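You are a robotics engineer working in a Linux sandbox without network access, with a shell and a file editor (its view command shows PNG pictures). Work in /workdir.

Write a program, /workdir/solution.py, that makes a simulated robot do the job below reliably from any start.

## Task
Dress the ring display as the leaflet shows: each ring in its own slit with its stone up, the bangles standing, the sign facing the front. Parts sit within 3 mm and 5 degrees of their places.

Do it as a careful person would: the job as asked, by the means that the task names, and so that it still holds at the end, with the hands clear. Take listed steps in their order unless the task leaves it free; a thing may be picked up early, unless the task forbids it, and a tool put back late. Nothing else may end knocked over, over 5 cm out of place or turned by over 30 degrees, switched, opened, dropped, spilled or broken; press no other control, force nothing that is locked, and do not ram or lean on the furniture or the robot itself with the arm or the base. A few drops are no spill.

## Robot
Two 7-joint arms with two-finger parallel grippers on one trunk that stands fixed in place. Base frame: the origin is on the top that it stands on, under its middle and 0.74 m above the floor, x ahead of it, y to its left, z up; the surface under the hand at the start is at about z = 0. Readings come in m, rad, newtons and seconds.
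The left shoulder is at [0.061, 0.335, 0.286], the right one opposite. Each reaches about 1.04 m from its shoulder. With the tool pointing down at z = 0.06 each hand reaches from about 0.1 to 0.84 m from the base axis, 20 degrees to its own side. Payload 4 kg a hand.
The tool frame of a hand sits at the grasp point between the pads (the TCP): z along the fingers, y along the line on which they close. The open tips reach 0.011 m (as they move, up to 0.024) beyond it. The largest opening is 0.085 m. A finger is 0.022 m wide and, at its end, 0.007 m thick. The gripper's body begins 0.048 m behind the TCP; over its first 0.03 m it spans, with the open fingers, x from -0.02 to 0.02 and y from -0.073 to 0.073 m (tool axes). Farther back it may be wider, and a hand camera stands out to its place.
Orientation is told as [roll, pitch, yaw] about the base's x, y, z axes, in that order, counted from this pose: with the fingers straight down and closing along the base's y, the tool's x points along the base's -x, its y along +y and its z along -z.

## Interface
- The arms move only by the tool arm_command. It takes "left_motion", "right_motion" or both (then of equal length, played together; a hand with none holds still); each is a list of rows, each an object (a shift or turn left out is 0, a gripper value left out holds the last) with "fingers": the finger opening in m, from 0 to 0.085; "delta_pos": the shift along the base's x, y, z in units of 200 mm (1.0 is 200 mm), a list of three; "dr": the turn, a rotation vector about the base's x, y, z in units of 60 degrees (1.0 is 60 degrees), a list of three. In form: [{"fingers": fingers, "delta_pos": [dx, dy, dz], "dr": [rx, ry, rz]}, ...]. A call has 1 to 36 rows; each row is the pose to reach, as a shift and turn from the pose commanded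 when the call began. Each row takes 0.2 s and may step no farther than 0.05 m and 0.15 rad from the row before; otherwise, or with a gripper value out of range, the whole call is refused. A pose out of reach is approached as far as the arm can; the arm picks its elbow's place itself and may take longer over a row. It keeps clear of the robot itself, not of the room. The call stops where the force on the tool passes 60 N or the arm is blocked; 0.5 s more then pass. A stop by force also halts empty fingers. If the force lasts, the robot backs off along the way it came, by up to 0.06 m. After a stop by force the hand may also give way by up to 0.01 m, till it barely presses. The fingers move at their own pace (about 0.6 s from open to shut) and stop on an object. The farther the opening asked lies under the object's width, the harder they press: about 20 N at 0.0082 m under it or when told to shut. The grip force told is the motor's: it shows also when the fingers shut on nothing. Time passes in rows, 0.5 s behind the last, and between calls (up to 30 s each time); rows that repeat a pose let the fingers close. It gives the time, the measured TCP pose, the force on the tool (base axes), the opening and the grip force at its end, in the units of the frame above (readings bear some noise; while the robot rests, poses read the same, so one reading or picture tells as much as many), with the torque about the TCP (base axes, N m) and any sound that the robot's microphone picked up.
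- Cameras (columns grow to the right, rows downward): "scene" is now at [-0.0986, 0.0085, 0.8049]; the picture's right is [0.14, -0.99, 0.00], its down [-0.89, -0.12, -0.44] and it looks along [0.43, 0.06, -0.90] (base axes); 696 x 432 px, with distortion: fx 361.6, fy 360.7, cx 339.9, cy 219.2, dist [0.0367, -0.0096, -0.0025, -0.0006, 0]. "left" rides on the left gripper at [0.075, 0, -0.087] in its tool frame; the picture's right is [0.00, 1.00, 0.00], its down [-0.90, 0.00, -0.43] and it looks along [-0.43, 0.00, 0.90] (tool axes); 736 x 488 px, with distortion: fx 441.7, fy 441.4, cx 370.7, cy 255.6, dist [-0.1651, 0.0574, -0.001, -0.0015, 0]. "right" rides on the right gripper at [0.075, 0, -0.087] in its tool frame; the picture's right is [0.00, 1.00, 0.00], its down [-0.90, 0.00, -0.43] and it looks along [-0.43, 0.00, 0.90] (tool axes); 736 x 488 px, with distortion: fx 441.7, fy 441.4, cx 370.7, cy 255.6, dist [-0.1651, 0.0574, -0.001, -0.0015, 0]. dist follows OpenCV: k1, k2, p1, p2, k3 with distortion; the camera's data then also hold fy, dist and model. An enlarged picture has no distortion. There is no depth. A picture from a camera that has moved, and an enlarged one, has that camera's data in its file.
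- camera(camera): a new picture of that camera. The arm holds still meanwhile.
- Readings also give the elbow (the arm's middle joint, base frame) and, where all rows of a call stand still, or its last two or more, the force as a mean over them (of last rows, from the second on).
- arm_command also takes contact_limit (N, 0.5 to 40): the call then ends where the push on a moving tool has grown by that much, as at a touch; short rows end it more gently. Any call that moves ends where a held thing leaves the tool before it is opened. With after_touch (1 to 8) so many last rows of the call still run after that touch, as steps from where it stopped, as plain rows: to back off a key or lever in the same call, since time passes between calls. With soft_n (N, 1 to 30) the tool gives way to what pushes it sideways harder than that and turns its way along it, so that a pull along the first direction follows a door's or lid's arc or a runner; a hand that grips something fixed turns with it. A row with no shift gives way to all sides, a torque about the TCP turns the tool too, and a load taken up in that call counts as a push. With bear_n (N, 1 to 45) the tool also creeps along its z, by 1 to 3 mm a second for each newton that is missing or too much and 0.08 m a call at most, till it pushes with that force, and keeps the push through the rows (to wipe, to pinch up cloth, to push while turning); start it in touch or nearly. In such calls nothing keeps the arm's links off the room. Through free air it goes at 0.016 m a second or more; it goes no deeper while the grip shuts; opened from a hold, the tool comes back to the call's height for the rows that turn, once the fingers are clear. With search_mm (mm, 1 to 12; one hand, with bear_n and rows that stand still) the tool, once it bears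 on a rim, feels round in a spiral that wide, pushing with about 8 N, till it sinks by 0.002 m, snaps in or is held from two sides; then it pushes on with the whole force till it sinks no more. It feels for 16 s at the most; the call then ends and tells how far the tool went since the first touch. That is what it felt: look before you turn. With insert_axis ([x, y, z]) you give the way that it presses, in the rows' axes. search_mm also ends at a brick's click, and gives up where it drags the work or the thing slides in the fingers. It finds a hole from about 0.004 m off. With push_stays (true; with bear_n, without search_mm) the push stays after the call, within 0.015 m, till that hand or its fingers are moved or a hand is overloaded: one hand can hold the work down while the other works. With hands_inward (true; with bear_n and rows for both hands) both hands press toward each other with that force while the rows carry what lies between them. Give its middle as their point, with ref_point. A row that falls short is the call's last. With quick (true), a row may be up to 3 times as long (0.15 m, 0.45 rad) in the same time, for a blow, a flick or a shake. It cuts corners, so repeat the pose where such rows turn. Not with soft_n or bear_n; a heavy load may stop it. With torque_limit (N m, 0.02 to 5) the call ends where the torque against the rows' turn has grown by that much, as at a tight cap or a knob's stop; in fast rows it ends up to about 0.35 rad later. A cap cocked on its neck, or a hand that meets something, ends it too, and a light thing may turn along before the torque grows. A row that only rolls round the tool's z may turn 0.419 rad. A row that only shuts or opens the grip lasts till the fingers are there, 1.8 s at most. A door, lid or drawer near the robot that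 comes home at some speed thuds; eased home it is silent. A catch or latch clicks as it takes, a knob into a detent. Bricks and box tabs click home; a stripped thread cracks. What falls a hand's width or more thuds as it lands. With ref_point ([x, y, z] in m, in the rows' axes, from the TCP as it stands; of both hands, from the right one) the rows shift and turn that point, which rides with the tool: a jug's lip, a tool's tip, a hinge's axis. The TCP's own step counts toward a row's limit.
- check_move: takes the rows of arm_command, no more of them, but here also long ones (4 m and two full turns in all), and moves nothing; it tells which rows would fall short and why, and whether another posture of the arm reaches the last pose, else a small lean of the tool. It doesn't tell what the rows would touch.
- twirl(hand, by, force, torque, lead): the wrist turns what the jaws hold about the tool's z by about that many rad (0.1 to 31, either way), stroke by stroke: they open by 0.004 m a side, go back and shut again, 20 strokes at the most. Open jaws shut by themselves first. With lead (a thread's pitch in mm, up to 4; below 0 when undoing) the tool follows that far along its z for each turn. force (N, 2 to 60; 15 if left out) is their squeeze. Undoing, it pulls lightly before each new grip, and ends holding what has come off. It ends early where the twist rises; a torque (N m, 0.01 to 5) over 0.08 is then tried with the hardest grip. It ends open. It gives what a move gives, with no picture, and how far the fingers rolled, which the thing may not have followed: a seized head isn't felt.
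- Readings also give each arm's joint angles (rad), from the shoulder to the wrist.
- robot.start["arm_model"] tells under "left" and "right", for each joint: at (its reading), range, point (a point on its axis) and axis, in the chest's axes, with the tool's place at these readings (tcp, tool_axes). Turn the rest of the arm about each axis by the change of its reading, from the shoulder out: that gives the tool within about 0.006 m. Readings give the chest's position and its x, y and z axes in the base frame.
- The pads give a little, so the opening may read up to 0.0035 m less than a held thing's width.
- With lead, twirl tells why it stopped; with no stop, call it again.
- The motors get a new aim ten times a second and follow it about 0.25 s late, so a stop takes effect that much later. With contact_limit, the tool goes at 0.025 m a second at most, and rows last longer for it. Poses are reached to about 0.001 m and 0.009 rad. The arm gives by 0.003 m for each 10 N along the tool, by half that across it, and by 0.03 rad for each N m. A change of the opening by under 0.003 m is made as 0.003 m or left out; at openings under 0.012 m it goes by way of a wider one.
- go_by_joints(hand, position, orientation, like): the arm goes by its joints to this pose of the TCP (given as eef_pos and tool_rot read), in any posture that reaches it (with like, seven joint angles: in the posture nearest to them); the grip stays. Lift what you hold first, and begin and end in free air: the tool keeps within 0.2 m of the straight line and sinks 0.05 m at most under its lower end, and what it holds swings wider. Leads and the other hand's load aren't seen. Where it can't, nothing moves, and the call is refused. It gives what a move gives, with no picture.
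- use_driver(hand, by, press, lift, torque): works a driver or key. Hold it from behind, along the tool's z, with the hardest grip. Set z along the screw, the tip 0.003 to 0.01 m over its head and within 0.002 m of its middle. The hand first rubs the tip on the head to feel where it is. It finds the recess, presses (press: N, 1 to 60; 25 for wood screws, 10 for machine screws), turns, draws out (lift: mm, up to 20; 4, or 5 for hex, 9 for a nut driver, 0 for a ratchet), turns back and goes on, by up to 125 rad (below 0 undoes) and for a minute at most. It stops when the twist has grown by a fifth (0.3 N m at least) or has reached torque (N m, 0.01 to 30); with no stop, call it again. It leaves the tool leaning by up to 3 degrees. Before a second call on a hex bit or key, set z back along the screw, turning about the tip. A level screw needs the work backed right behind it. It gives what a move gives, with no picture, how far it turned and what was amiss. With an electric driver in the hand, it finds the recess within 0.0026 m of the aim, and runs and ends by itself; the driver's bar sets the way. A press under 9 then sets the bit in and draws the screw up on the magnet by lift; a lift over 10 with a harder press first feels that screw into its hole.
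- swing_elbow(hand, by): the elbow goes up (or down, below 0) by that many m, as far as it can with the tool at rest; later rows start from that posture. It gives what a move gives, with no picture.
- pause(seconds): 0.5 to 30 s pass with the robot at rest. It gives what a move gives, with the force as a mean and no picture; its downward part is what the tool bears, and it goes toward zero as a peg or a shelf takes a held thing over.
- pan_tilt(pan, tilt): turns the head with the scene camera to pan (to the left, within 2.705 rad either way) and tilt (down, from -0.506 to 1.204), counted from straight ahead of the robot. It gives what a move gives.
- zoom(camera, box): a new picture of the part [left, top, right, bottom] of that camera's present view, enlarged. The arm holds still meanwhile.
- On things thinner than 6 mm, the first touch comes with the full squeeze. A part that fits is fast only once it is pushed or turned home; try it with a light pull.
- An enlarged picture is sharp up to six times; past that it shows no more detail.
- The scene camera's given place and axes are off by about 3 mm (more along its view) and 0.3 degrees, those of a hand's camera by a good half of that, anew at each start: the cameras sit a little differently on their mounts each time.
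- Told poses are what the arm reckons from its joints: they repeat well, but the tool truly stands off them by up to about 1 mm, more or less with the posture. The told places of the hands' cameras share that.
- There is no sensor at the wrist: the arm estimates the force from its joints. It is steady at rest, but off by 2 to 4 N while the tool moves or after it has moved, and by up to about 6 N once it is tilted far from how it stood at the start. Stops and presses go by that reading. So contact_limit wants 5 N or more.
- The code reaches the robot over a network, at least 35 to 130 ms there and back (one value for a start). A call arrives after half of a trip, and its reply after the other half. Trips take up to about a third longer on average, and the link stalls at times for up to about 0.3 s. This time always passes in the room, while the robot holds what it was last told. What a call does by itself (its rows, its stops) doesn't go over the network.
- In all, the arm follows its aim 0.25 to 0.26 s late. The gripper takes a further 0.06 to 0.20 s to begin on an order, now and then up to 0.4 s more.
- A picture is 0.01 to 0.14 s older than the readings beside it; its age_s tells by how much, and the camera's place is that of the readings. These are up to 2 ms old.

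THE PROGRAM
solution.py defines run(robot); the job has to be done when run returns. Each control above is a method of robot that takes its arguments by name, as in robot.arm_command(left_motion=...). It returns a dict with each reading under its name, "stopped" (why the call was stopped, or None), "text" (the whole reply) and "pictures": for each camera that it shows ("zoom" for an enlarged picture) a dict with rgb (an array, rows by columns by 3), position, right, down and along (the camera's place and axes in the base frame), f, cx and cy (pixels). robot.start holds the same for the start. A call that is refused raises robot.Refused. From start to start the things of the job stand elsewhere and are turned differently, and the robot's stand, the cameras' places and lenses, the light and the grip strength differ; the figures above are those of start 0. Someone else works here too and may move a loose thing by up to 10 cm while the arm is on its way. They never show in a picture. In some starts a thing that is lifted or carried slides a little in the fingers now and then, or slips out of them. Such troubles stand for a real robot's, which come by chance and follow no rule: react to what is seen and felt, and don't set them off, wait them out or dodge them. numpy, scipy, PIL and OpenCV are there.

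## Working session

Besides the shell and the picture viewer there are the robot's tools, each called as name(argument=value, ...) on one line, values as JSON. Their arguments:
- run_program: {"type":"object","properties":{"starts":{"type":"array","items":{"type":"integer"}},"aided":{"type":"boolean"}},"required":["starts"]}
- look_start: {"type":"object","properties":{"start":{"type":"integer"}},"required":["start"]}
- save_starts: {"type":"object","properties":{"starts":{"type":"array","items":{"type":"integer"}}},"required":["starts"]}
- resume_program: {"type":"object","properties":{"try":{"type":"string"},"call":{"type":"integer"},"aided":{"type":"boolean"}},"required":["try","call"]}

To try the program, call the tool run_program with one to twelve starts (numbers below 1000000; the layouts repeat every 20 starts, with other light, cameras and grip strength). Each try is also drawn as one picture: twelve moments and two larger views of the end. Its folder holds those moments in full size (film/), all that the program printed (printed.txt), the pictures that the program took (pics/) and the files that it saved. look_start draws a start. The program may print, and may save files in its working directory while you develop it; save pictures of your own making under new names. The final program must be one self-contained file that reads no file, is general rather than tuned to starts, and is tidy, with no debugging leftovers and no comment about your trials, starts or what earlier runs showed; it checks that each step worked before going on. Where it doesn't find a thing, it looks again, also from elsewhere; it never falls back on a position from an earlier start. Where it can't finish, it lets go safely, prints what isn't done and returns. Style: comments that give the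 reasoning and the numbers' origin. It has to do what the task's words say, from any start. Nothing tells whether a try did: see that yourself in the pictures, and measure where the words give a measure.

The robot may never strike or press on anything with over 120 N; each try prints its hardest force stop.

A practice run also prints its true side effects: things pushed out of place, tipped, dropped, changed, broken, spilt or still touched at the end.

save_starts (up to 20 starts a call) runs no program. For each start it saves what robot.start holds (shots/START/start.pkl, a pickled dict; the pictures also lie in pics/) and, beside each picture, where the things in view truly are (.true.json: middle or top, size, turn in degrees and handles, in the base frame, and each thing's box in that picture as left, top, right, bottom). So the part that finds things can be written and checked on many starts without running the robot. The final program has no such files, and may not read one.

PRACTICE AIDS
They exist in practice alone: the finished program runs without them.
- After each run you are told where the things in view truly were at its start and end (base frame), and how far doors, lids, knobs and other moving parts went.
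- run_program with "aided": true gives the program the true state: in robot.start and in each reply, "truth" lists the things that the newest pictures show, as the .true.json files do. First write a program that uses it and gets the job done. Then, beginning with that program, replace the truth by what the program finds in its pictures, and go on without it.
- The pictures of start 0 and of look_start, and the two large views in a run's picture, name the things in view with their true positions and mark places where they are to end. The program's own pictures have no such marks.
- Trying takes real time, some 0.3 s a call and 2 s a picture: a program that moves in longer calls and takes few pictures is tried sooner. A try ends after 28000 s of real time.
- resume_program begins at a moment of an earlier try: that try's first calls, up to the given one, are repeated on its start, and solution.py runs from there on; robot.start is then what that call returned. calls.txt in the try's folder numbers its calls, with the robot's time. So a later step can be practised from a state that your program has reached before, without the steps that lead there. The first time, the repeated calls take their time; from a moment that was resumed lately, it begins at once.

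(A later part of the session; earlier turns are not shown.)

```bash
cd /workdir && wc -l src/* dev/hook.py dev/lib.py && cat dev/mk.sh && cat src/00* src/10_geometry.py src/20_shapes.py
```

```text
   27 src/00_head.py
  115 src/10_geometry.py
  147 src/20_shapes.py
  322 src/30_vision.py
   47 src/40_gripper.py
  212 src/50_arm.py
  173 src/60_parts.py
  148 src/70_table.py
  113 src/80_planner.py
  291 src/90_job.py
   63 dev/hook.py
   86 dev/lib.py
 1744 total
#!/bin/bash
# mk.sh [extra]  builds solution.py with the recorder; mk.sh final builds the plain file
cd /workdir
if [ "$1" = final ]; then cat src/[0-9]*.py > solution.py; else cat src/[0-9]*.py $1 dev/hook.py > solution.py; fi
python -m py_compile solution.py && wc -l solution.py
"""Dress the ring display as its leaflet shows.

Lengths are in mm and angles in rad. A pose is a 4x4 matrix into the base frame.

Every thing is found by fitting a model of its edges to the pictures: first in the
scene camera's, then in those of the hand that takes it. A held part is measured
again, together with its place, just before it goes in, and checked afterwards.
"""
import itertools
from dataclasses import dataclass, field
from functools import cached_property

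import cv2
import numpy as np
from numpy.lib.stride_tricks import sliding_window_view
from numpy.linalg import inv, norm
from scipy.spatial import KDTree
from scipy.spatial.transform import Rotation

DEG = np.pi / 180
X, Y, Z = np.eye(3)


class Trouble(Exception):
    """A step did not work out; the job decides whether to try again."""


# ---------------------------------------------------------------- geometry

def pose(shift=(0, 0, 0), turn=(0, 0, 0)):
    """A pose from a shift and a rotation vector; both may be stacks."""
    shift, turn = np.broadcast_arrays(np.array(shift, float), np.array(turn, float))
    matrix = np.zeros(shift.shape[:-1] + (4, 4))
    matrix[..., :3, :3] = Rotation.from_rotvec(turn.copy()).as_matrix()
    matrix[..., :3, 3] = shift
    matrix[..., 3, 3] = 1
    return matrix


def apply(matrix, points):
    """Points (n x 3) moved by one pose or by each of a stack."""
    return points @ np.swapaxes(matrix[..., :3, :3], -1, -2) + matrix[..., None, :3, 3]


def rotvec(matrix):
    return Rotation.from_matrix(matrix[..., :3, :3]).as_rotvec()


def nudged(matrix, shift=(0, 0, 0), turn=(0, 0, 0)):
    """The pose shifted, and turned about its own origin, in the base's axes."""
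    result = pose(shift, turn) @ matrix
    result[..., :3, 3] = matrix[..., :3, 3] + shift
    return result


def apart(a, b):
    """Distance and angle between two poses."""
    return norm(a[..., :3, 3] - b[..., :3, 3], axis=-1), norm(rotvec(inv(a) @ b), axis=-1)


def unit(vector):
    return vector / (norm(vector, axis=-1, keepdims=True) + 1e-12)


def angle_between(a, b):
    return np.arctan2(norm(np.cross(a, b), axis=-1), np.sum(a * b, -1))


def swing(a, b):
    """The shortest turn that takes direction a to direction b."""
    return unit(np.cross(a, b)) * angle_between(a, b)


def box(x, y, z):
    """A box from its three spans; a single number is a half span about zero."""
    return np.array([span if np.ndim(span) else (-span, span) for span in (x, y, z)], float).T


def corners(a_box):
    return np.array(list(itertools.product(*a_box.T)))


def carved(solid, hollow):
    """The slabs that are left of a box round a hollow."""
    if (np.minimum(solid[1], hollow[1]) <= np.maximum(solid[0], hollow[0])).any():
        return [solid]
    slabs, core = [], solid.copy()
    for axis, side in itertools.product((2, 1, 0), (0, 1)):
        slab = core.copy()
        slab[1 - side, axis] = hollow[side, axis]
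        if slab[1, axis] > slab[0, axis]:
            slabs.append(slab)
            core[side, axis] = hollow[side, axis]
    return slabs


def ray_spans(starts, ways, boxes):
    """How far along each ray it enters and leaves each box."""
    scale = 1 / np.where(abs(ways) < 1e-9, 1e-9, ways)[..., None, :]
    low, high = ((boxes[:, side] - starts[..., None, :]) * scale for side in (0, 1))
    return np.minimum(low, high).max(-1), np.maximum(low, high).min(-1)


def placed_boxes(poses, boxes):
    """Boxes that ride on poses, as rows: middle, three axes, half sizes."""
    middles = apply(poses, boxes.mean(1))
    axes = np.swapaxes(poses[..., None, :3, :3], -1, -2)
    rows = np.zeros(middles.shape[:-1] + (5, 3))
    rows[..., 0, :], rows[..., 1:4, :], rows[..., 4, :] = middles, axes, (boxes[:, 1] - boxes[:, 0]) / 2
    return rows


def separation(a, b):
    """The gap between pairs of placed boxes along their best separating axis."""
    crossed = np.cross(a[:, 1:4, None], b[:, None, 1:4]).reshape(-1, 9, 3)
    axes = unit(np.concatenate([a[:, 1:4], b[:, 1:4], crossed], 1))
    gaps = abs(axes @ (a[:, 0] - b[:, 0])[..., None])
    for rows in (a, b):
        gaps = gaps - abs(axes @ np.swapaxes(rows[:, 1:4], 1, 2)) @ rows[:, 4, :, None]
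    return np.where(norm(axes, axis=2) > 0.5, gaps[..., 0], -np.inf).max(1)


def clearance(moving, fixed, ample=30):
    """The least gap, up to `ample`, between each set of moving boxes and the fixed ones."""
    def extent(rows):
        return np.einsum("...ij,...i->...j", abs(rows[..., 1:4, :]), rows[..., 4, :])

    rough = abs(moving[:, :, None, 0] - fixed[:, 0]) - extent(moving)[:, :, None] - extent(fixed)
    which, one, other = np.nonzero(rough.max(-1) < ample)
    least = np.full(len(moving), float(ample))
    np.minimum.at(least, which, separation(moving[which, one], fixed[other]))
    return least


def between(a, b, step=45, turn=0.13):
    """Poses on the straight way from a to b, without a, in steps no longer than given."""
    distance, angle = apart(a, b)
    count = int(max(distance / step, angle / turn)) + 1
    share = np.arange(1, count + 1)[:, None] / count
    return nudged(a, share * (b - a)[:3, 3], share * rotvec(b @ inv(a)))


# ---------------------------------------------------------------- shapes

class Shape:
    """A thing's edges, for finding it, and its solid boxes, for keeping clear of it.

    An edge point has a place, a direction and, where the edge is the outline of a
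    rounded rod, the two half axes of the rod's section and the side that it lies on.
    The tinted points are those whose colour tells the thing from others of its shape.
    """

    def __init__(self, edges, solids, pockets=(), opaque=None, tinted=()):
        self.edges, self.tinted = np.vstack(edges), np.reshape(tinted, (-1, 3))
        self.points, self.tangents, self.axis_a, self.axis_b = np.split(self.edges, 4, axis=1)
        self.pockets = np.reshape(pockets, (-1, 2, 3))
        self.opaque = np.reshape(solids if opaque is None else opaque, (-1, 2, 3))
        for pocket in self.pockets:
            if np.ptp(pocket, axis=0)[:2].min() > 22:       # wide enough for a finger
                solids = [slab for solid in solids for slab in carved(solid, pocket)]
        self.solids = np.array(solids)
        self.bounds = np.array([self.solids[:, 0].min(0), self.solids[:, 1].max(0)])
        self.radius = norm(corners(self.bounds), axis=1).max()

    def outline(self, eyes):
        """The edge points as seen from each eye, and the normals of their planes of sight."""
        planes = unit(np.cross(self.tangents, self.points - eyes))
        a, b = (np.sum(planes * axis, -1, keepdims=True) for axis in (self.axis_a, self.axis_b))
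        return self.points + (a * self.axis_a + b * self.axis_b) / (np.hypot(a, b) + 1e-9), planes

    def hides(self, points, eyes, own=False):
        """Which points the shape covers from the eyes. Sight is free within a pocket."""
        if not len(self.opaque):
            return np.zeros(points.shape[:-1], bool)
        ways = unit(eyes - points)
        free = np.zeros(points.shape[:-1] + (1,))
        if len(self.pockets):
            enter, leave = ray_spans(points, ways, self.pockets + [[-0.2], [0.2]])
            free = np.where((enter <= 0) & (leave > 0), leave, 0).max(-1, keepdims=True)
        enter, leave = ray_spans(points, ways, self.opaque + ([[0.15], [-0.15]] if own else 0))
        return (leave > np.maximum(enter, free)).any(-1)


def line(a, b, spacing, rod=0):
    """Edge points along a straight edge, or along the left-hand outline of a rod of that radius."""
    a, b = np.array(a, float), np.array(b, float)
    count = max(round(norm(b - a) / spacing), 2)
    along = unit(b - a)
    first = unit(np.cross(along, Z if abs(along[2]) < 0.9 else X))
    points = a + (b - a) * (np.arange(count)[:, None] + 0.5) / count
    return np.hstack([points, np.tile([*along, *rod * first, *rod * np.cross(along, first)], (count, 1))])


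def rim(a_box, spacing, level=1):
    """The four edges round a box's top, or with level 0 round its bottom."""
    (x0, y0, _), (x1, y1, _) = a_box
    ring = [(x, y, a_box[level, 2]) for x, y in ((x0, y0), (x1, y0), (x1, y1), (x0, y1), (x0, y0))]
    return np.vstack([line(a, b, spacing) for a, b in zip(ring, ring[1:])])


def box_edges(a_box, spacing):
    uprights = [line((x, y, a_box[0, 2]), (x, y, a_box[1, 2]), spacing)
                for x in a_box[:, 0] for y in a_box[:, 1]]
    # The foot is often lost in its own shadow, so it gets fewer points.
    return np.vstack([rim(a_box, spacing), rim(a_box, 2 * spacing, 0)] + uprights)


def hoop(centre, normal, radius, count, radial, axial, sides=(1, -1)):
    """Both outlines of a round band whose section has these half widths."""
    first = unit(np.cross(normal, Y))
    angles = np.linspace(0, 2 * np.pi, count, endpoint=False)[:, None]
    out = np.cos(angles) * first + np.sin(angles) * np.cross(normal, first)
    return np.vstack([np.hstack([centre + radius * out, side * np.cross(normal, out), radial * out,
                                 np.tile(axial * normal, (count, 1))]) for side in sides])


def slotted(body, slots, spacing, lined=False):
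    """A box with slots in its top. A lined slot has a rolled lip along either side."""
    edges = [box_edges(body, spacing)] + [rim(slot, spacing) for slot in slots]
    for (x0, y0, _), (x1, y1, top) in slots if lined else ():
        edges += [line((x1 - 2, y0 + 2, top - 1.4), (x1 - 2, y1 - 2, top - 1.4), 0.7 * spacing, 1),
                  line((x0 + 2, y1 - 2, top - 1.4), (x0 + 2, y0 + 2, top - 1.4), 0.7 * spacing, 1)]
    return Shape(edges, [body], slots)


def joined(*shapes):
    return Shape([shape.edges for shape in shapes], np.vstack([shape.opaque for shape in shapes]),
                 np.vstack([shape.pockets for shape in shapes]))


def row_of(xs, x, y, z):
    return np.array([box(x, y, z) + (centre, 0, 0) for centre in xs])


# All sizes were measured in close pictures of the things. As a part sits on the deck,
# its x points to the back and its z up.
SLITS = (-31.5, -10.5, 10.5, 31.5)
BANGLE_SLOTS = (-16, 16)
FRAME_HOLLOW = box(46.8, 20.3, (-5.5, 9.1))
FRAME = Shape([box_edges(box(48.9, 22.35, (-9.5, 9.1)), 6), rim(FRAME_HOLLOW, 6), rim(FRAME_HOLLOW, 8, 0)],
              [box(48.9, 22.35, (-9.5, 9.1))], [FRAME_HOLLOW])
PAD = slotted(box(46, 19.5, 9), row_of(SLITS, 5.25, 12.6, (-2, 9)), 6, lined=True)
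BLOCK = slotted(box(35, 29, 13), row_of(BANGLE_SLOTS, 6.6, 26.1, (-2, 13)), 6, lined=True)
CARD = box(1.5, 35, 37.5)
SIGN = Shape([box_edges(CARD, 4), line((-1.5, -31.4, 33.9), (-1.5, 31.4, 33.9), 4)]     # the printed border
             + [line((-1.5, y, -25), (-1.5, y, 33.9), 4) for y in (-31.4, 31.4)], [CARD])
BANGLE = Shape([hoop(0, X, 29.7, 70, 1, 3)], [box(3, 30.7, 13), box(3, 23, 23), box(3, 13, 30.7)],
               opaque=(), tinted=hoop(0, X, 30, 24, 0, 0, (1,))[:, :3])
BAND = hoop(0, X, 9.5, 32, 0.8, 1.55)
BAND_BOXES = [box(1.6, 10.3, 5), box(1.6, 8, 8), box(1.6, 5, 10.3)]
RING = Shape([BAND, hoop(13.25 * Z, Z, 4.65, 20, 1, 1.05, (1,)), hoop(14.55 * Z, Z, 4.65, 16, 0, 0, (1,))],
             BAND_BOXES + [box(5.7, 5.7, (11, 16.6))],
             opaque=[box(4.6, 1.9, (11, 14)), box(1.9, 4.6, (11, 14)), box(3.6, 3.6, (11, 14))],
             tinted=hoop(15.3 * Z, Z, 1.8, 7, 0, 0, (1,))[:, :3])
PEARL_RING = Shape([BAND] + [hoop(13.9 * Z, normal, 0, 16, 4.8, 4.8, (1,)) for normal in (X, Z)],
                   BAND_BOXES + [box(4.8, 4.8, (9.1, 18.7))], opaque=[box(2.5, 2.5, (11.4, 16.4))],
                   tinted=hoop(15 * Z, Z, 1.8, 7, 0, 0, (1,))[:, :3])

# The deck and the holders stand fixed on a felt board. The origin is the middle of the deck's top.
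DECK_TOP, FELT = 24.1, -15.6
FRAME_RECESSES = [box(50, 23.5, (-5, 0)) + (-14, y, 0) for y in (83, 16)]
BLOCK_RECESS = box(36, 30, (-5, 0)) + (-14, -68, 0)
RECESSES = FRAME_RECESSES + [BLOCK_RECESS]
SOCKET = np.array([52, -68, 0])
DECK = joined(Shape([box_edges(box(75, 125, (FELT, 0)), 12)]
                    + [rim(recess, 8, level) for recess in RECESSES for level in (0, 1)],
                    [box(75, 125, (FELT, 0))], RECESSES),
              slotted(box(8, 42, (0, 11)) + SOCKET, [box(2.05, 35.85, (1, 11)) + SOCKET], 7))
BOARD = box((-100, 140), 350, (-DECK_TOP, FELT))
RING_HOLDERS, HOLDER_SLITS = np.array([(-35, -185, 0), (-35, -250, 0)]), (-42, -14, 14, 42)
BANGLE_HOLDER, HOLDER_SLOTS = np.array([82, -205, 0]), (-19, 19)
SIGN_HOLDER = np.array([115, 40, 0])
STAND = joined(DECK,
               Shape([rim(BOARD - Z, 20), rim(box((-94, 134), 344, (FELT, FELT)), 20)], [BOARD]),
               *[slotted(box(56, 18, (FELT, 0)) + holder, row_of(HOLDER_SLITS, 5.5, 12.7, (-11, 0)) + holder, 14)
                 for holder in RING_HOLDERS],
               slotted(box(38, 30, (FELT, 2)) + BANGLE_HOLDER,
                       row_of(HOLDER_SLOTS, 5.75, 26.1, (-12, 2)) + BANGLE_HOLDER, 14),
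               slotted(box(8, 42, (FELT, -5.5)) + SIGN_HOLDER, [box(2.05, 35.85, (-15, -5.5)) + SIGN_HOLDER], 14))

# Two more things to keep clear of: the leaflet, known by the grid of its panels, and a basket.
LEAFLET = Shape([line((0, -202, z), (0, 202, z), 12) for z in (7.6, 95, 183, 271)]
                + [line((0, y, 0), (0, y, 271), 12) for y in (-210, -202, 0, 202, 210)]
                + [line((0, -210, 0), (0, 210, 0), 12)], [box((0, 60), 212, (0, 303))], opaque=())
BASKET = Shape([line((-110, side * y, z), (110, side * y, z), 10) for side in (1, -1) for y, z in ((117, 84), (113, 0))]
               + [line((side * x, -90, z), (side * x, 90, z), 10) for side in (1, -1) for x, z in ((142, 84), (137, 0))],
               [box(146, 121, (0, 95))], opaque=[box(132, 108, (0, 80))])
```

```bash
cd /workdir && cat src/30_vision.py src/40_gripper.py
```

```text
# ---------------------------------------------------------------- vision

BLURS = (12, 8, 5, 3, 1.8, 1)   # px; a fit goes from coarse to fine
CLUTTER = 0.3                   # the edge support that a wrong pose gets by chance
BORDER = np.array([40, 20])     # px; straightening a barrel-shaped picture pushes its rim outward
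TINT = 0.25                     # the right colour counts about as much as a clear outline


class View:
    """A picture as an ideal pinhole camera at a known pose would have taken it."""

    def __init__(self, rgb, usable, camera, focal, centre):
        self.rgb, self.usable, self.camera, self.focal = rgb, usable, camera, focal
        self.centre = np.array(centre, float)
        self.fields = {}

    @classmethod
    def of(cls, picture, camera=None):
        if camera is None:
            camera = told_camera(picture)
        rgb, focal = picture["rgb"], picture["f"]
        centre = np.array([picture["cx"], picture["cy"]])
        usable = np.full(rgb.shape[:2], 255, np.uint8)
        if "dist" in picture:
            lens = np.array([[focal, 0, centre[0]], [0, picture["fy"], centre[1]], [0, 0, 1]])
            centre = centre + BORDER
            ideal = np.array([[focal, 0, centre[0]], [0, focal, centre[1]], [0, 0, 1]])
            maps = cv2.initUndistortRectifyMap(lens, np.array(picture["dist"], float), None, ideal,
                                               tuple(rgb.shape[1::-1] + 2 * BORDER), cv2.CV_32FC1)
            rgb = cv2.remap(rgb, *maps, cv2.INTER_CUBIC, borderMode=cv2.BORDER_REPLICATE)
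            usable = cv2.remap(usable, *maps, cv2.INTER_NEAREST)
        return cls(rgb, cv2.erode(usable, np.ones((5, 5)), borderValue=0), camera, focal, centre)

    @property
    def eye(self):
        return self.camera[:3, 3]

    @property
    def lens(self):
        return np.array([[self.focal, 0, self.centre[0]], [0, self.focal, self.centre[1]], [0, 0, 1]])

    def pixels(self, local):
        """Where points in the camera's own frame show."""
        return local[..., :2] / np.maximum(local[..., 2:], 1) * self.focal + self.centre

    def project(self, points):
        return self.pixels(apply(inv(self.camera), points))

    def rays(self, pixels):
        flat = (pixels - self.centre) / self.focal
        return np.concatenate([flat, np.ones_like(flat[..., :1])], -1) @ self.camera[:3, :3].T

    def at_height(self, pixels, z):
        rays = self.rays(pixels)
        return self.eye + rays * (z - self.eye[2])[..., None] / np.minimum(rays[..., 2:], -0.05)

    def shows(self, pixels):
        return lookup(self.usable, pixels, cv2.INTER_NEAREST) > 0

    def blank(self, points, margin=3):
        """Leave out the part of the picture that a convex body covers."""
        local = apply(inv(self.camera), points)
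        if local[:, 2].min() > 5:
            hull = cv2.convexHull(np.clip(self.pixels(local), -9999, 9999).astype(np.int32))
            cv2.fillConvexPoly(self.usable, hull, 0)
            cv2.polylines(self.usable, [hull], True, 0, 2 * margin)

    @cached_property
    def edgels(self):
        """Edge points, found to a part of a pixel, with their doubled direction."""
        # Logarithms make an edge in the hand's shadow count like one in the light.
        image = cv2.GaussianBlur(np.log(self.rgb.astype(np.float32) + 20), (0, 0), 0.9)
        gx, gy = (cv2.Scharr(image, -1, dx, 1 - dx, scale=1 / 32) for dx in (1, 0))
        tensor = cv2.GaussianBlur(np.dstack([(gx * gx - gy * gy).sum(2), 2 * (gx * gy).sum(2)]), (0, 0), 0.6)
        strength = np.sqrt(cv2.magnitude(tensor[..., 0].copy(), tensor[..., 1].copy()))
        grain = max(2.5 * np.median(strength), 0.006)
        rows, columns = np.nonzero((strength > 0.6 * grain) & (self.usable > 0))
        doubled, here = unit(tensor[rows, columns]), strength[rows, columns]
        heading = np.arctan2(doubled[:, 1], doubled[:, 0]) / 2
        across = np.stack([np.cos(heading), np.sin(heading)], 1)
        where = np.stack([columns, rows], 1)
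        before, after = lookup(strength, where - across), lookup(strength, where + across)
        ridge = (here > before) & (here >= after)
        offset = 0.5 * (before - after)[ridge] / (before - 2 * here + after)[ridge]
        # The soft rim of a shadow does not stand out from the slope beside it.
        beside = np.minimum(lookup(strength, where - 3 * across), lookup(strength, where + 3 * across))
        weight = 1 / (1 + (grain / np.maximum(here - beside, 1e-4)[ridge]) ** 3)
        return where[ridge] + across[ridge] * offset[:, None], doubled[ridge] * weight[:, None]

    def edges(self, blur):
        """The edgels blurred so that a clear line peaks at 1, as a map of doubled directions."""
        if blur not in self.fields:
            self.fields[blur] = spread_edgels(*self.edgels, self.usable.shape, blur)
        return self.fields[blur]


def overhead(views, area, z, grain):
    """One view, looking straight down with `grain` mm a pixel, of the area (x0, y0, x1, y1)
    at height z, put together from views that were all taken from the same place."""
    eye = views[0].eye
    width, height = int((area[3] - area[1]) / grain), int((area[2] - area[0]) / grain)
    camera = pose(eye)
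    camera[:3, :3] = np.column_stack([-Y, -X, -Z])
    whole = View(None, None, camera, (eye[2] - z) / grain, (np.array(area[:1:-1]) - eye[1::-1]) / grain)
    total, weights = np.zeros((height, width, 3), np.float32), np.zeros((height, width, 1), np.float32)
    for view in views:
        warp = view.lens @ view.camera[:3, :3].T @ camera[:3, :3] @ inv(whole.lens)
        # Each fades out toward its rim, so that unlike exposures leave no seam.
        fade = cv2.distanceTransform(view.usable, cv2.DIST_L2, 3).clip(0, 40) ** 2
        rgb, fade = (cv2.warpPerspective(image, warp, (width, height), flags=how | cv2.WARP_INVERSE_MAP)
                     for image, how in ((view.rgb, cv2.INTER_CUBIC), (fade, cv2.INTER_LINEAR)))
        total += rgb * fade[..., None]
        weights += fade[..., None]
    whole.rgb = (total / np.maximum(weights, 1e-3)).round().astype(np.uint8)
    whole.usable = cv2.erode((weights[..., 0] > 4).astype(np.uint8), np.ones((5, 5)), borderValue=0)
    return whole


def told_camera(picture):
    camera = pose(np.array(picture["position"]) * 1000)
    axes = np.column_stack([picture[axis] for axis in ("right", "down", "along")])
    camera[:3, :3] = Rotation.from_matrix(axes).as_matrix()
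    return camera


def lookup(image, pixels, how=cv2.INTER_LINEAR):
    """The image's values at an array of (column, row) positions, 0 outside."""
    flat = np.clip(pixels, -9, 30000).astype(np.float32).reshape(-1, 2)
    count = len(flat)
    grid = np.resize(flat, (count // 1024 + 1, 1024, 2))    # OpenCV limits a map's width
    values = cv2.remap(image, grid, None, how)
    return values.reshape((-1,) + image.shape[2:])[:count].reshape(pixels.shape[:-1] + image.shape[2:])


def spread_edgels(where, doubled, shape, blur):
    height, width = shape
    image = np.zeros((height * width, 2), np.float32)
    where = np.clip(where, 0, (width - 1.01, height - 1.01))
    whole, part = where.astype(int), where % 1
    for step in itertools.product((0, 1), repeat=2):
        share = np.where(step, part, 1 - part).prod(1)
        np.add.at(image, (whole + step) @ (1, width), (doubled * share[:, None]).astype(np.float32))
    image = cv2.GaussianBlur(image.reshape(height, width, 2), (0, 0), blur) * np.float32(2.6 * blur)
    return image / np.maximum(norm(image, axis=2, keepdims=True) / np.float32(1.3), 1)


def agreement(edges, normals):
    """How well edge map values back up lines with these normals; 0 from 30 degrees off."""
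    nx, ny = normals[..., 0], normals[..., 1]
    along = edges[..., 0] * (nx * nx - ny * ny) + edges[..., 1] * 2 * nx * ny
    return np.maximum(2 * along - np.hypot(edges[..., 0], edges[..., 1]), 0)


class Sighting:
    """A shape's edges as one view would show them, at each of a stack of poses."""

    def __init__(self, view, shape, poses, others=()):
        self.view, self.shape = view, shape
        eyes = apply(inv(poses), view.eye[None])
        points, planes = shape.outline(eyes)
        # An edge that only just peeps out would borrow the support of the edge before it.
        aside = 0.09 * norm(eyes, axis=-1, keepdims=True) * planes
        self.behind = shape.hides(points, eyes + aside, own=True) | shape.hides(points, eyes - aside, own=True)
        world = apply(poses, points)
        for other in others:
            into = inv(other.pose)
            self.behind |= other.shape.hides(apply(into, world), apply(into, view.eye[None]))
        self.seen = ~self.behind & view.shows(view.project(world))

    def drawn(self, poses):
        """Each edge point's pixel, its normal in the picture, and how many px it moves along
        that normal with a shift and turn of the shape in its own frame."""
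        view = self.view
        to_camera = inv(view.camera) @ poses
        points, planes = self.shape.outline(apply(inv(poses), view.eye[None]))
        local = apply(to_camera, points)
        normals = (planes @ np.swapaxes(to_camera[:, :3, :3], 1, 2))[..., :2]
        length = norm(normals, axis=-1, keepdims=True) + 1e-9
        slopes = np.concatenate([planes, np.cross(points, planes)], -1)
        slopes *= view.focal / (np.maximum(local[..., 2:], 1) * length)
        return view.pixels(local), normals / length, slopes

    def measure(self, poses, blur):
        """Each edge point's support, the way to the edge near it in px, and its slopes."""
        pixels, normals, slopes = self.drawn(poses)
        probes = pixels + np.array([-blur, 0, blur])[:, None, None, None] * normals
        before, here, after = agreement(lookup(self.view.edges(blur), probes), normals)
        # For a blurred line the probes' centroid lies at 0.55 of the way to it.
        way = blur * (after - before) / (before + here + after + 0.05) / 0.55
        return np.minimum(here, 1) * self.seen, way, slopes


@dataclass
class Fit:
    pose: np.ndarray
    quality: float      # mean support of the edges that should show, 0 to 1
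    coverage: float     # the share of the shape's edges that should show, summed over views
    score: float


def fit(shape, views, guesses, shift, turn, others=(), tries=24, axes=np.eye(3)):
    """The pose of a shape that best explains the views.

    shift and turn tell how far off a guess may be, along and about the given axes.
    Many tries start about the guesses and slide down ever less blurred edge maps. Blur
    merges neighbouring edges, so at each step the worse tries start anew near the better.
    """
    guesses = np.reshape(guesses, (-1, 4, 4))
    slack = np.concatenate([np.broadcast_to(shift, 3), np.broadcast_to(turn, 3)])
    scale = max(view.focal / norm(view.eye - guesses[0, :3, 3]) for view in views)
    reach = scale * max(slack[:3].max(), slack[3:].max() * shape.radius / 2)
    blurs = [blur for blur in BLURS if blur <= max(0.7 * reach, 3)]
    random = np.random.default_rng(0)
    poses = origins = guesses

    def strain():
        turns = rotvec(poses @ inv(origins))
        return np.hstack([(poses - origins)[:, :3, 3] @ axes, turns @ axes]) / slack

    for blur in blurs:
        which = np.arange(max(tries, len(poses))) % len(poses)
        jitter = random.normal(size=(len(which), 6)) * slack * min(0.9, 2.5 * blur / reach)
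        jitter[:len(poses)] = 0
        poses, origins = nudged(poses[which], jitter[:, :3] @ axes.T, jitter[:, 3:] @ axes.T), origins[which]
        sightings = [Sighting(view, shape, poses, others) for view in views]
        # Neighbouring points err together: a view is worth some 40 separate ones.
        worth = 40 / len(shape.points) / (0.4 * blur) ** 2
        for _ in range(4):
            prior = np.zeros((len(poses), 6, 6))
            prior[:, :3, :3] = prior[:, 3:, 3:] = axes.T @ poses[:, :3, :3]
            prior /= slack[:, None]
            matrix = np.swapaxes(prior, 1, 2) @ prior
            pull = -np.swapaxes(prior, 1, 2) @ strain()[..., None]
            for sighting in sightings:
                support, way, slopes = sighting.measure(poses, blur)
                weighted = np.swapaxes(slopes * (worth * support)[..., None], 1, 2)
                matrix, pull = matrix + weighted @ slopes, pull + weighted @ way[..., None]
            step = np.linalg.solve(matrix, pull)[..., 0]
            poses = poses @ pose(step[:, :3], step[:, 3:])
        backed = sum(sighting.measure(poses, blur)[0].mean(1) for sighting in sightings)
        shown = sum(sighting.seen.mean(1) for sighting in sightings)
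        scores = backed - CLUTTER * shown - 0.003 * (strain() ** 2).sum(1)
        # Tries that have met count once.
        order = np.argsort(-scores)
        marks = apply(poses[order], corners(shape.bounds))
        met = norm(marks[:, None] - marks, axis=3).max(2) < 0.5 * blur / scale
        order = order[~np.tril(met, -1).any(1)][:len(poses) // 2]
        poses, origins = poses[order], origins[order]
    best = order[0]
    return Fit(poses[0], backed[best] / max(shown[best], 0.05), shown[best], scores[best])


def unexplained(view, things):
    """The view without the edgels that these things account for."""
    where, doubled = view.edgels
    tree, keep = KDTree(where), np.ones(len(where), bool)
    for thing in things:
        sighting = Sighting(view, thing.shape, thing.pose[None])
        pixels, normals, _ = (values[sighting.seen] for values in sighting.drawn(thing.pose[None]))
        pairs = KDTree(pixels).sparse_distance_matrix(tree, 15, output_type="ndarray")
        point, edgel = pairs["i"], pairs["j"]
        keep[edgel[(abs(np.sum((where[edgel] - pixels[point]) * normals[point], 1)) < 2.2)
                   & (agreement(unit(doubled[edgel]), normals[point]) > 0.5)]] = False
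    rest = View(view.rgb, view.usable, view.camera, view.focal, view.centre)
    rest.edgels = where[keep], doubled[keep]
    return rest


def likeness(rgb, colour):
    """How like a colour the values are, from 0 to 1. Shade matters less than hue."""
    ratios = np.log((rgb + np.float32(5)) / np.float32(colour + 5))
    shade = ratios.mean(-1, keepdims=True)
    return np.exp(-(((ratios - 0.7 * shade) / 0.2) ** 2).sum(-1))


def tint(view, shape, at):
    return np.median(lookup(view.rgb, view.project(apply(at, shape.tinted))), axis=0)


def sweep(shape, view, stances, blur, colour=None):
    """Poses of a shape that an overhead view hints at, the likeliest first.

    The shape's edges slide over the view in each stance (a turn and a height). They are
    drawn anew for each tile of the view, since a thing's sides show more toward the rim.
    """
    stride, (height, width) = max(int(0.8 * blur), 2), view.usable.shape
    scale = view.focal / view.eye[2] / stride
    size = int(view.eye[2] / 6 * scale)
    margin = size + int(3 * shape.radius * scale)
    # One map for each of twelve edge directions, an empty one for hidden points, one for colour.
    edges = view.edges(blur)[::stride, ::stride]
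    maps = [np.minimum(agreement(edges, np.float32([np.cos(angle), np.sin(angle)])), 1) - np.float32(CLUTTER)
            for angle in np.arange(12) * np.pi / 12]
    maps.append(0 * maps[0])
    if colour is not None:
        maps.append(np.float32(TINT) * likeness(view.rgb[::stride, ::stride], colour))
    maps = np.pad(maps, ((0, 0), (margin, margin), (margin, margin)), constant_values=-CLUTTER)
    windows = sliding_window_view(maps, (size, size), (1, 2))

    def slid(which, pixels):
        places = np.clip(np.round(pixels / stride).astype(int) + margin - size // 2, 0,
                         np.array(windows.shape[2:0:-1]) - 1)
        return np.array([windows[one, at[:, 1], at[:, 0]].mean(0) for one, at in zip(which, places)])

    hints = []
    for corner in itertools.product(range(0, width // stride, size), range(0, height // stride, size)):
        poses = stances.copy()
        poses[:, :3, 3] = view.at_height((np.array(corner) + size // 2) * stride, stances[:, 2, 3])
        sighting = Sighting(view, shape, poses)
        pixels, normals, _ = sighting.drawn(poses)
        directions = np.round(np.arctan2(normals[..., 1], normals[..., 0]) * 12 / np.pi).astype(int) % 12
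        scores = slid(np.where(sighting.behind, 12, directions), pixels)
        if colour is not None:
            scores += slid([13] * len(poses), view.project(apply(poses, shape.tinted)))
        best = scores.max(0)
        for row, column in np.argwhere((best == cv2.dilate(best, np.ones((9, 9)))) & (best > 0)):
            hint = stances[scores[:, row, column].argmax()].copy()
            hint[:3, 3] = view.at_height((np.array(corner) + (column, row)) * stride, hint[2, 3])
            hints.append((best[row, column], hint))
    return [hint for _, hint in sorted(hints, key=lambda scored: -scored[0])]


# ---------------------------------------------------------------- gripper

OPEN = 85
DOWN = pose(turn=np.pi * Y)     # fingers down, closing along y, the camera toward the robot

# Tool frame: the body, its flange, the cable plug, the two cameras and the wrist.
HAND_BOXES = np.array([box(20, 42, (-95, -48)), box(36, 36, (-355, -95)), box((-60, -35), 16, (-125, -80)),
                       box((55, 98), 19, (-117, -78)), box((35, 78), 47, (-165, -130))])


def tip(gap):
    """How far the fingertips reach beyond the TCP: they swing on links 57.5 long."""
    return np.sqrt(57.5 ** 2 - (gap / 2 - 5.7) ** 2) - 33


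def mirrored(boxes):
    return np.array(list(boxes) + [np.sort(a_box * (1, -1, 1), axis=0) for a_box in boxes])


def finger_boxes(gap):
    """Both fingers: the pad, its backing, and the links, which widen toward the body."""
    y, z = gap / 2, tip(gap)
    return mirrored([box(11, (y, y + 7.4), (z - 38, z)),
                     box(8, (y + 7, y + 13.5), (z - 42, z - 6)),
                     box(14, (y, y + 22), (z - 50, z - 34)),
                     box(15, (y, y + 33), (z - 62, z - 42)),
                     box(17, (y, y + 45 - gap / 6), (z - 75, z - 54)),
                     box(20, (12, 66 + gap / 12), (-85, -48 - gap / 20))])


def hand_boxes(gap):
    return np.vstack([finger_boxes(gap), HAND_BOXES])


def finger_outline(gap):
    """The edges of the pads that stand against the background in the hand's own camera."""
    inner, outer, end, edges = gap / 2 - 0.15, gap / 2 + 6.5, tip(gap), []
    for side in (1, -1):
        # The tip's corner is rounded.
        right, left = sorted((side * (inner + 1.3), side * (outer - 1)))
        edges += [line((6.5, right, end - 4.5), (6.5, left, end - 4.5), 0.5, 4.5),
                  line((11, side * outer, end - 12), (11, side * outer, end - 4), 2),
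                  line((-10.6, side * inner, end - 30), (-10.6, side * inner, end - 5), 2),
                  line((-7, side * inner, end), (7, side * inner, end), 1.5)]
    return Shape(edges, finger_boxes(gap), opaque=())
```

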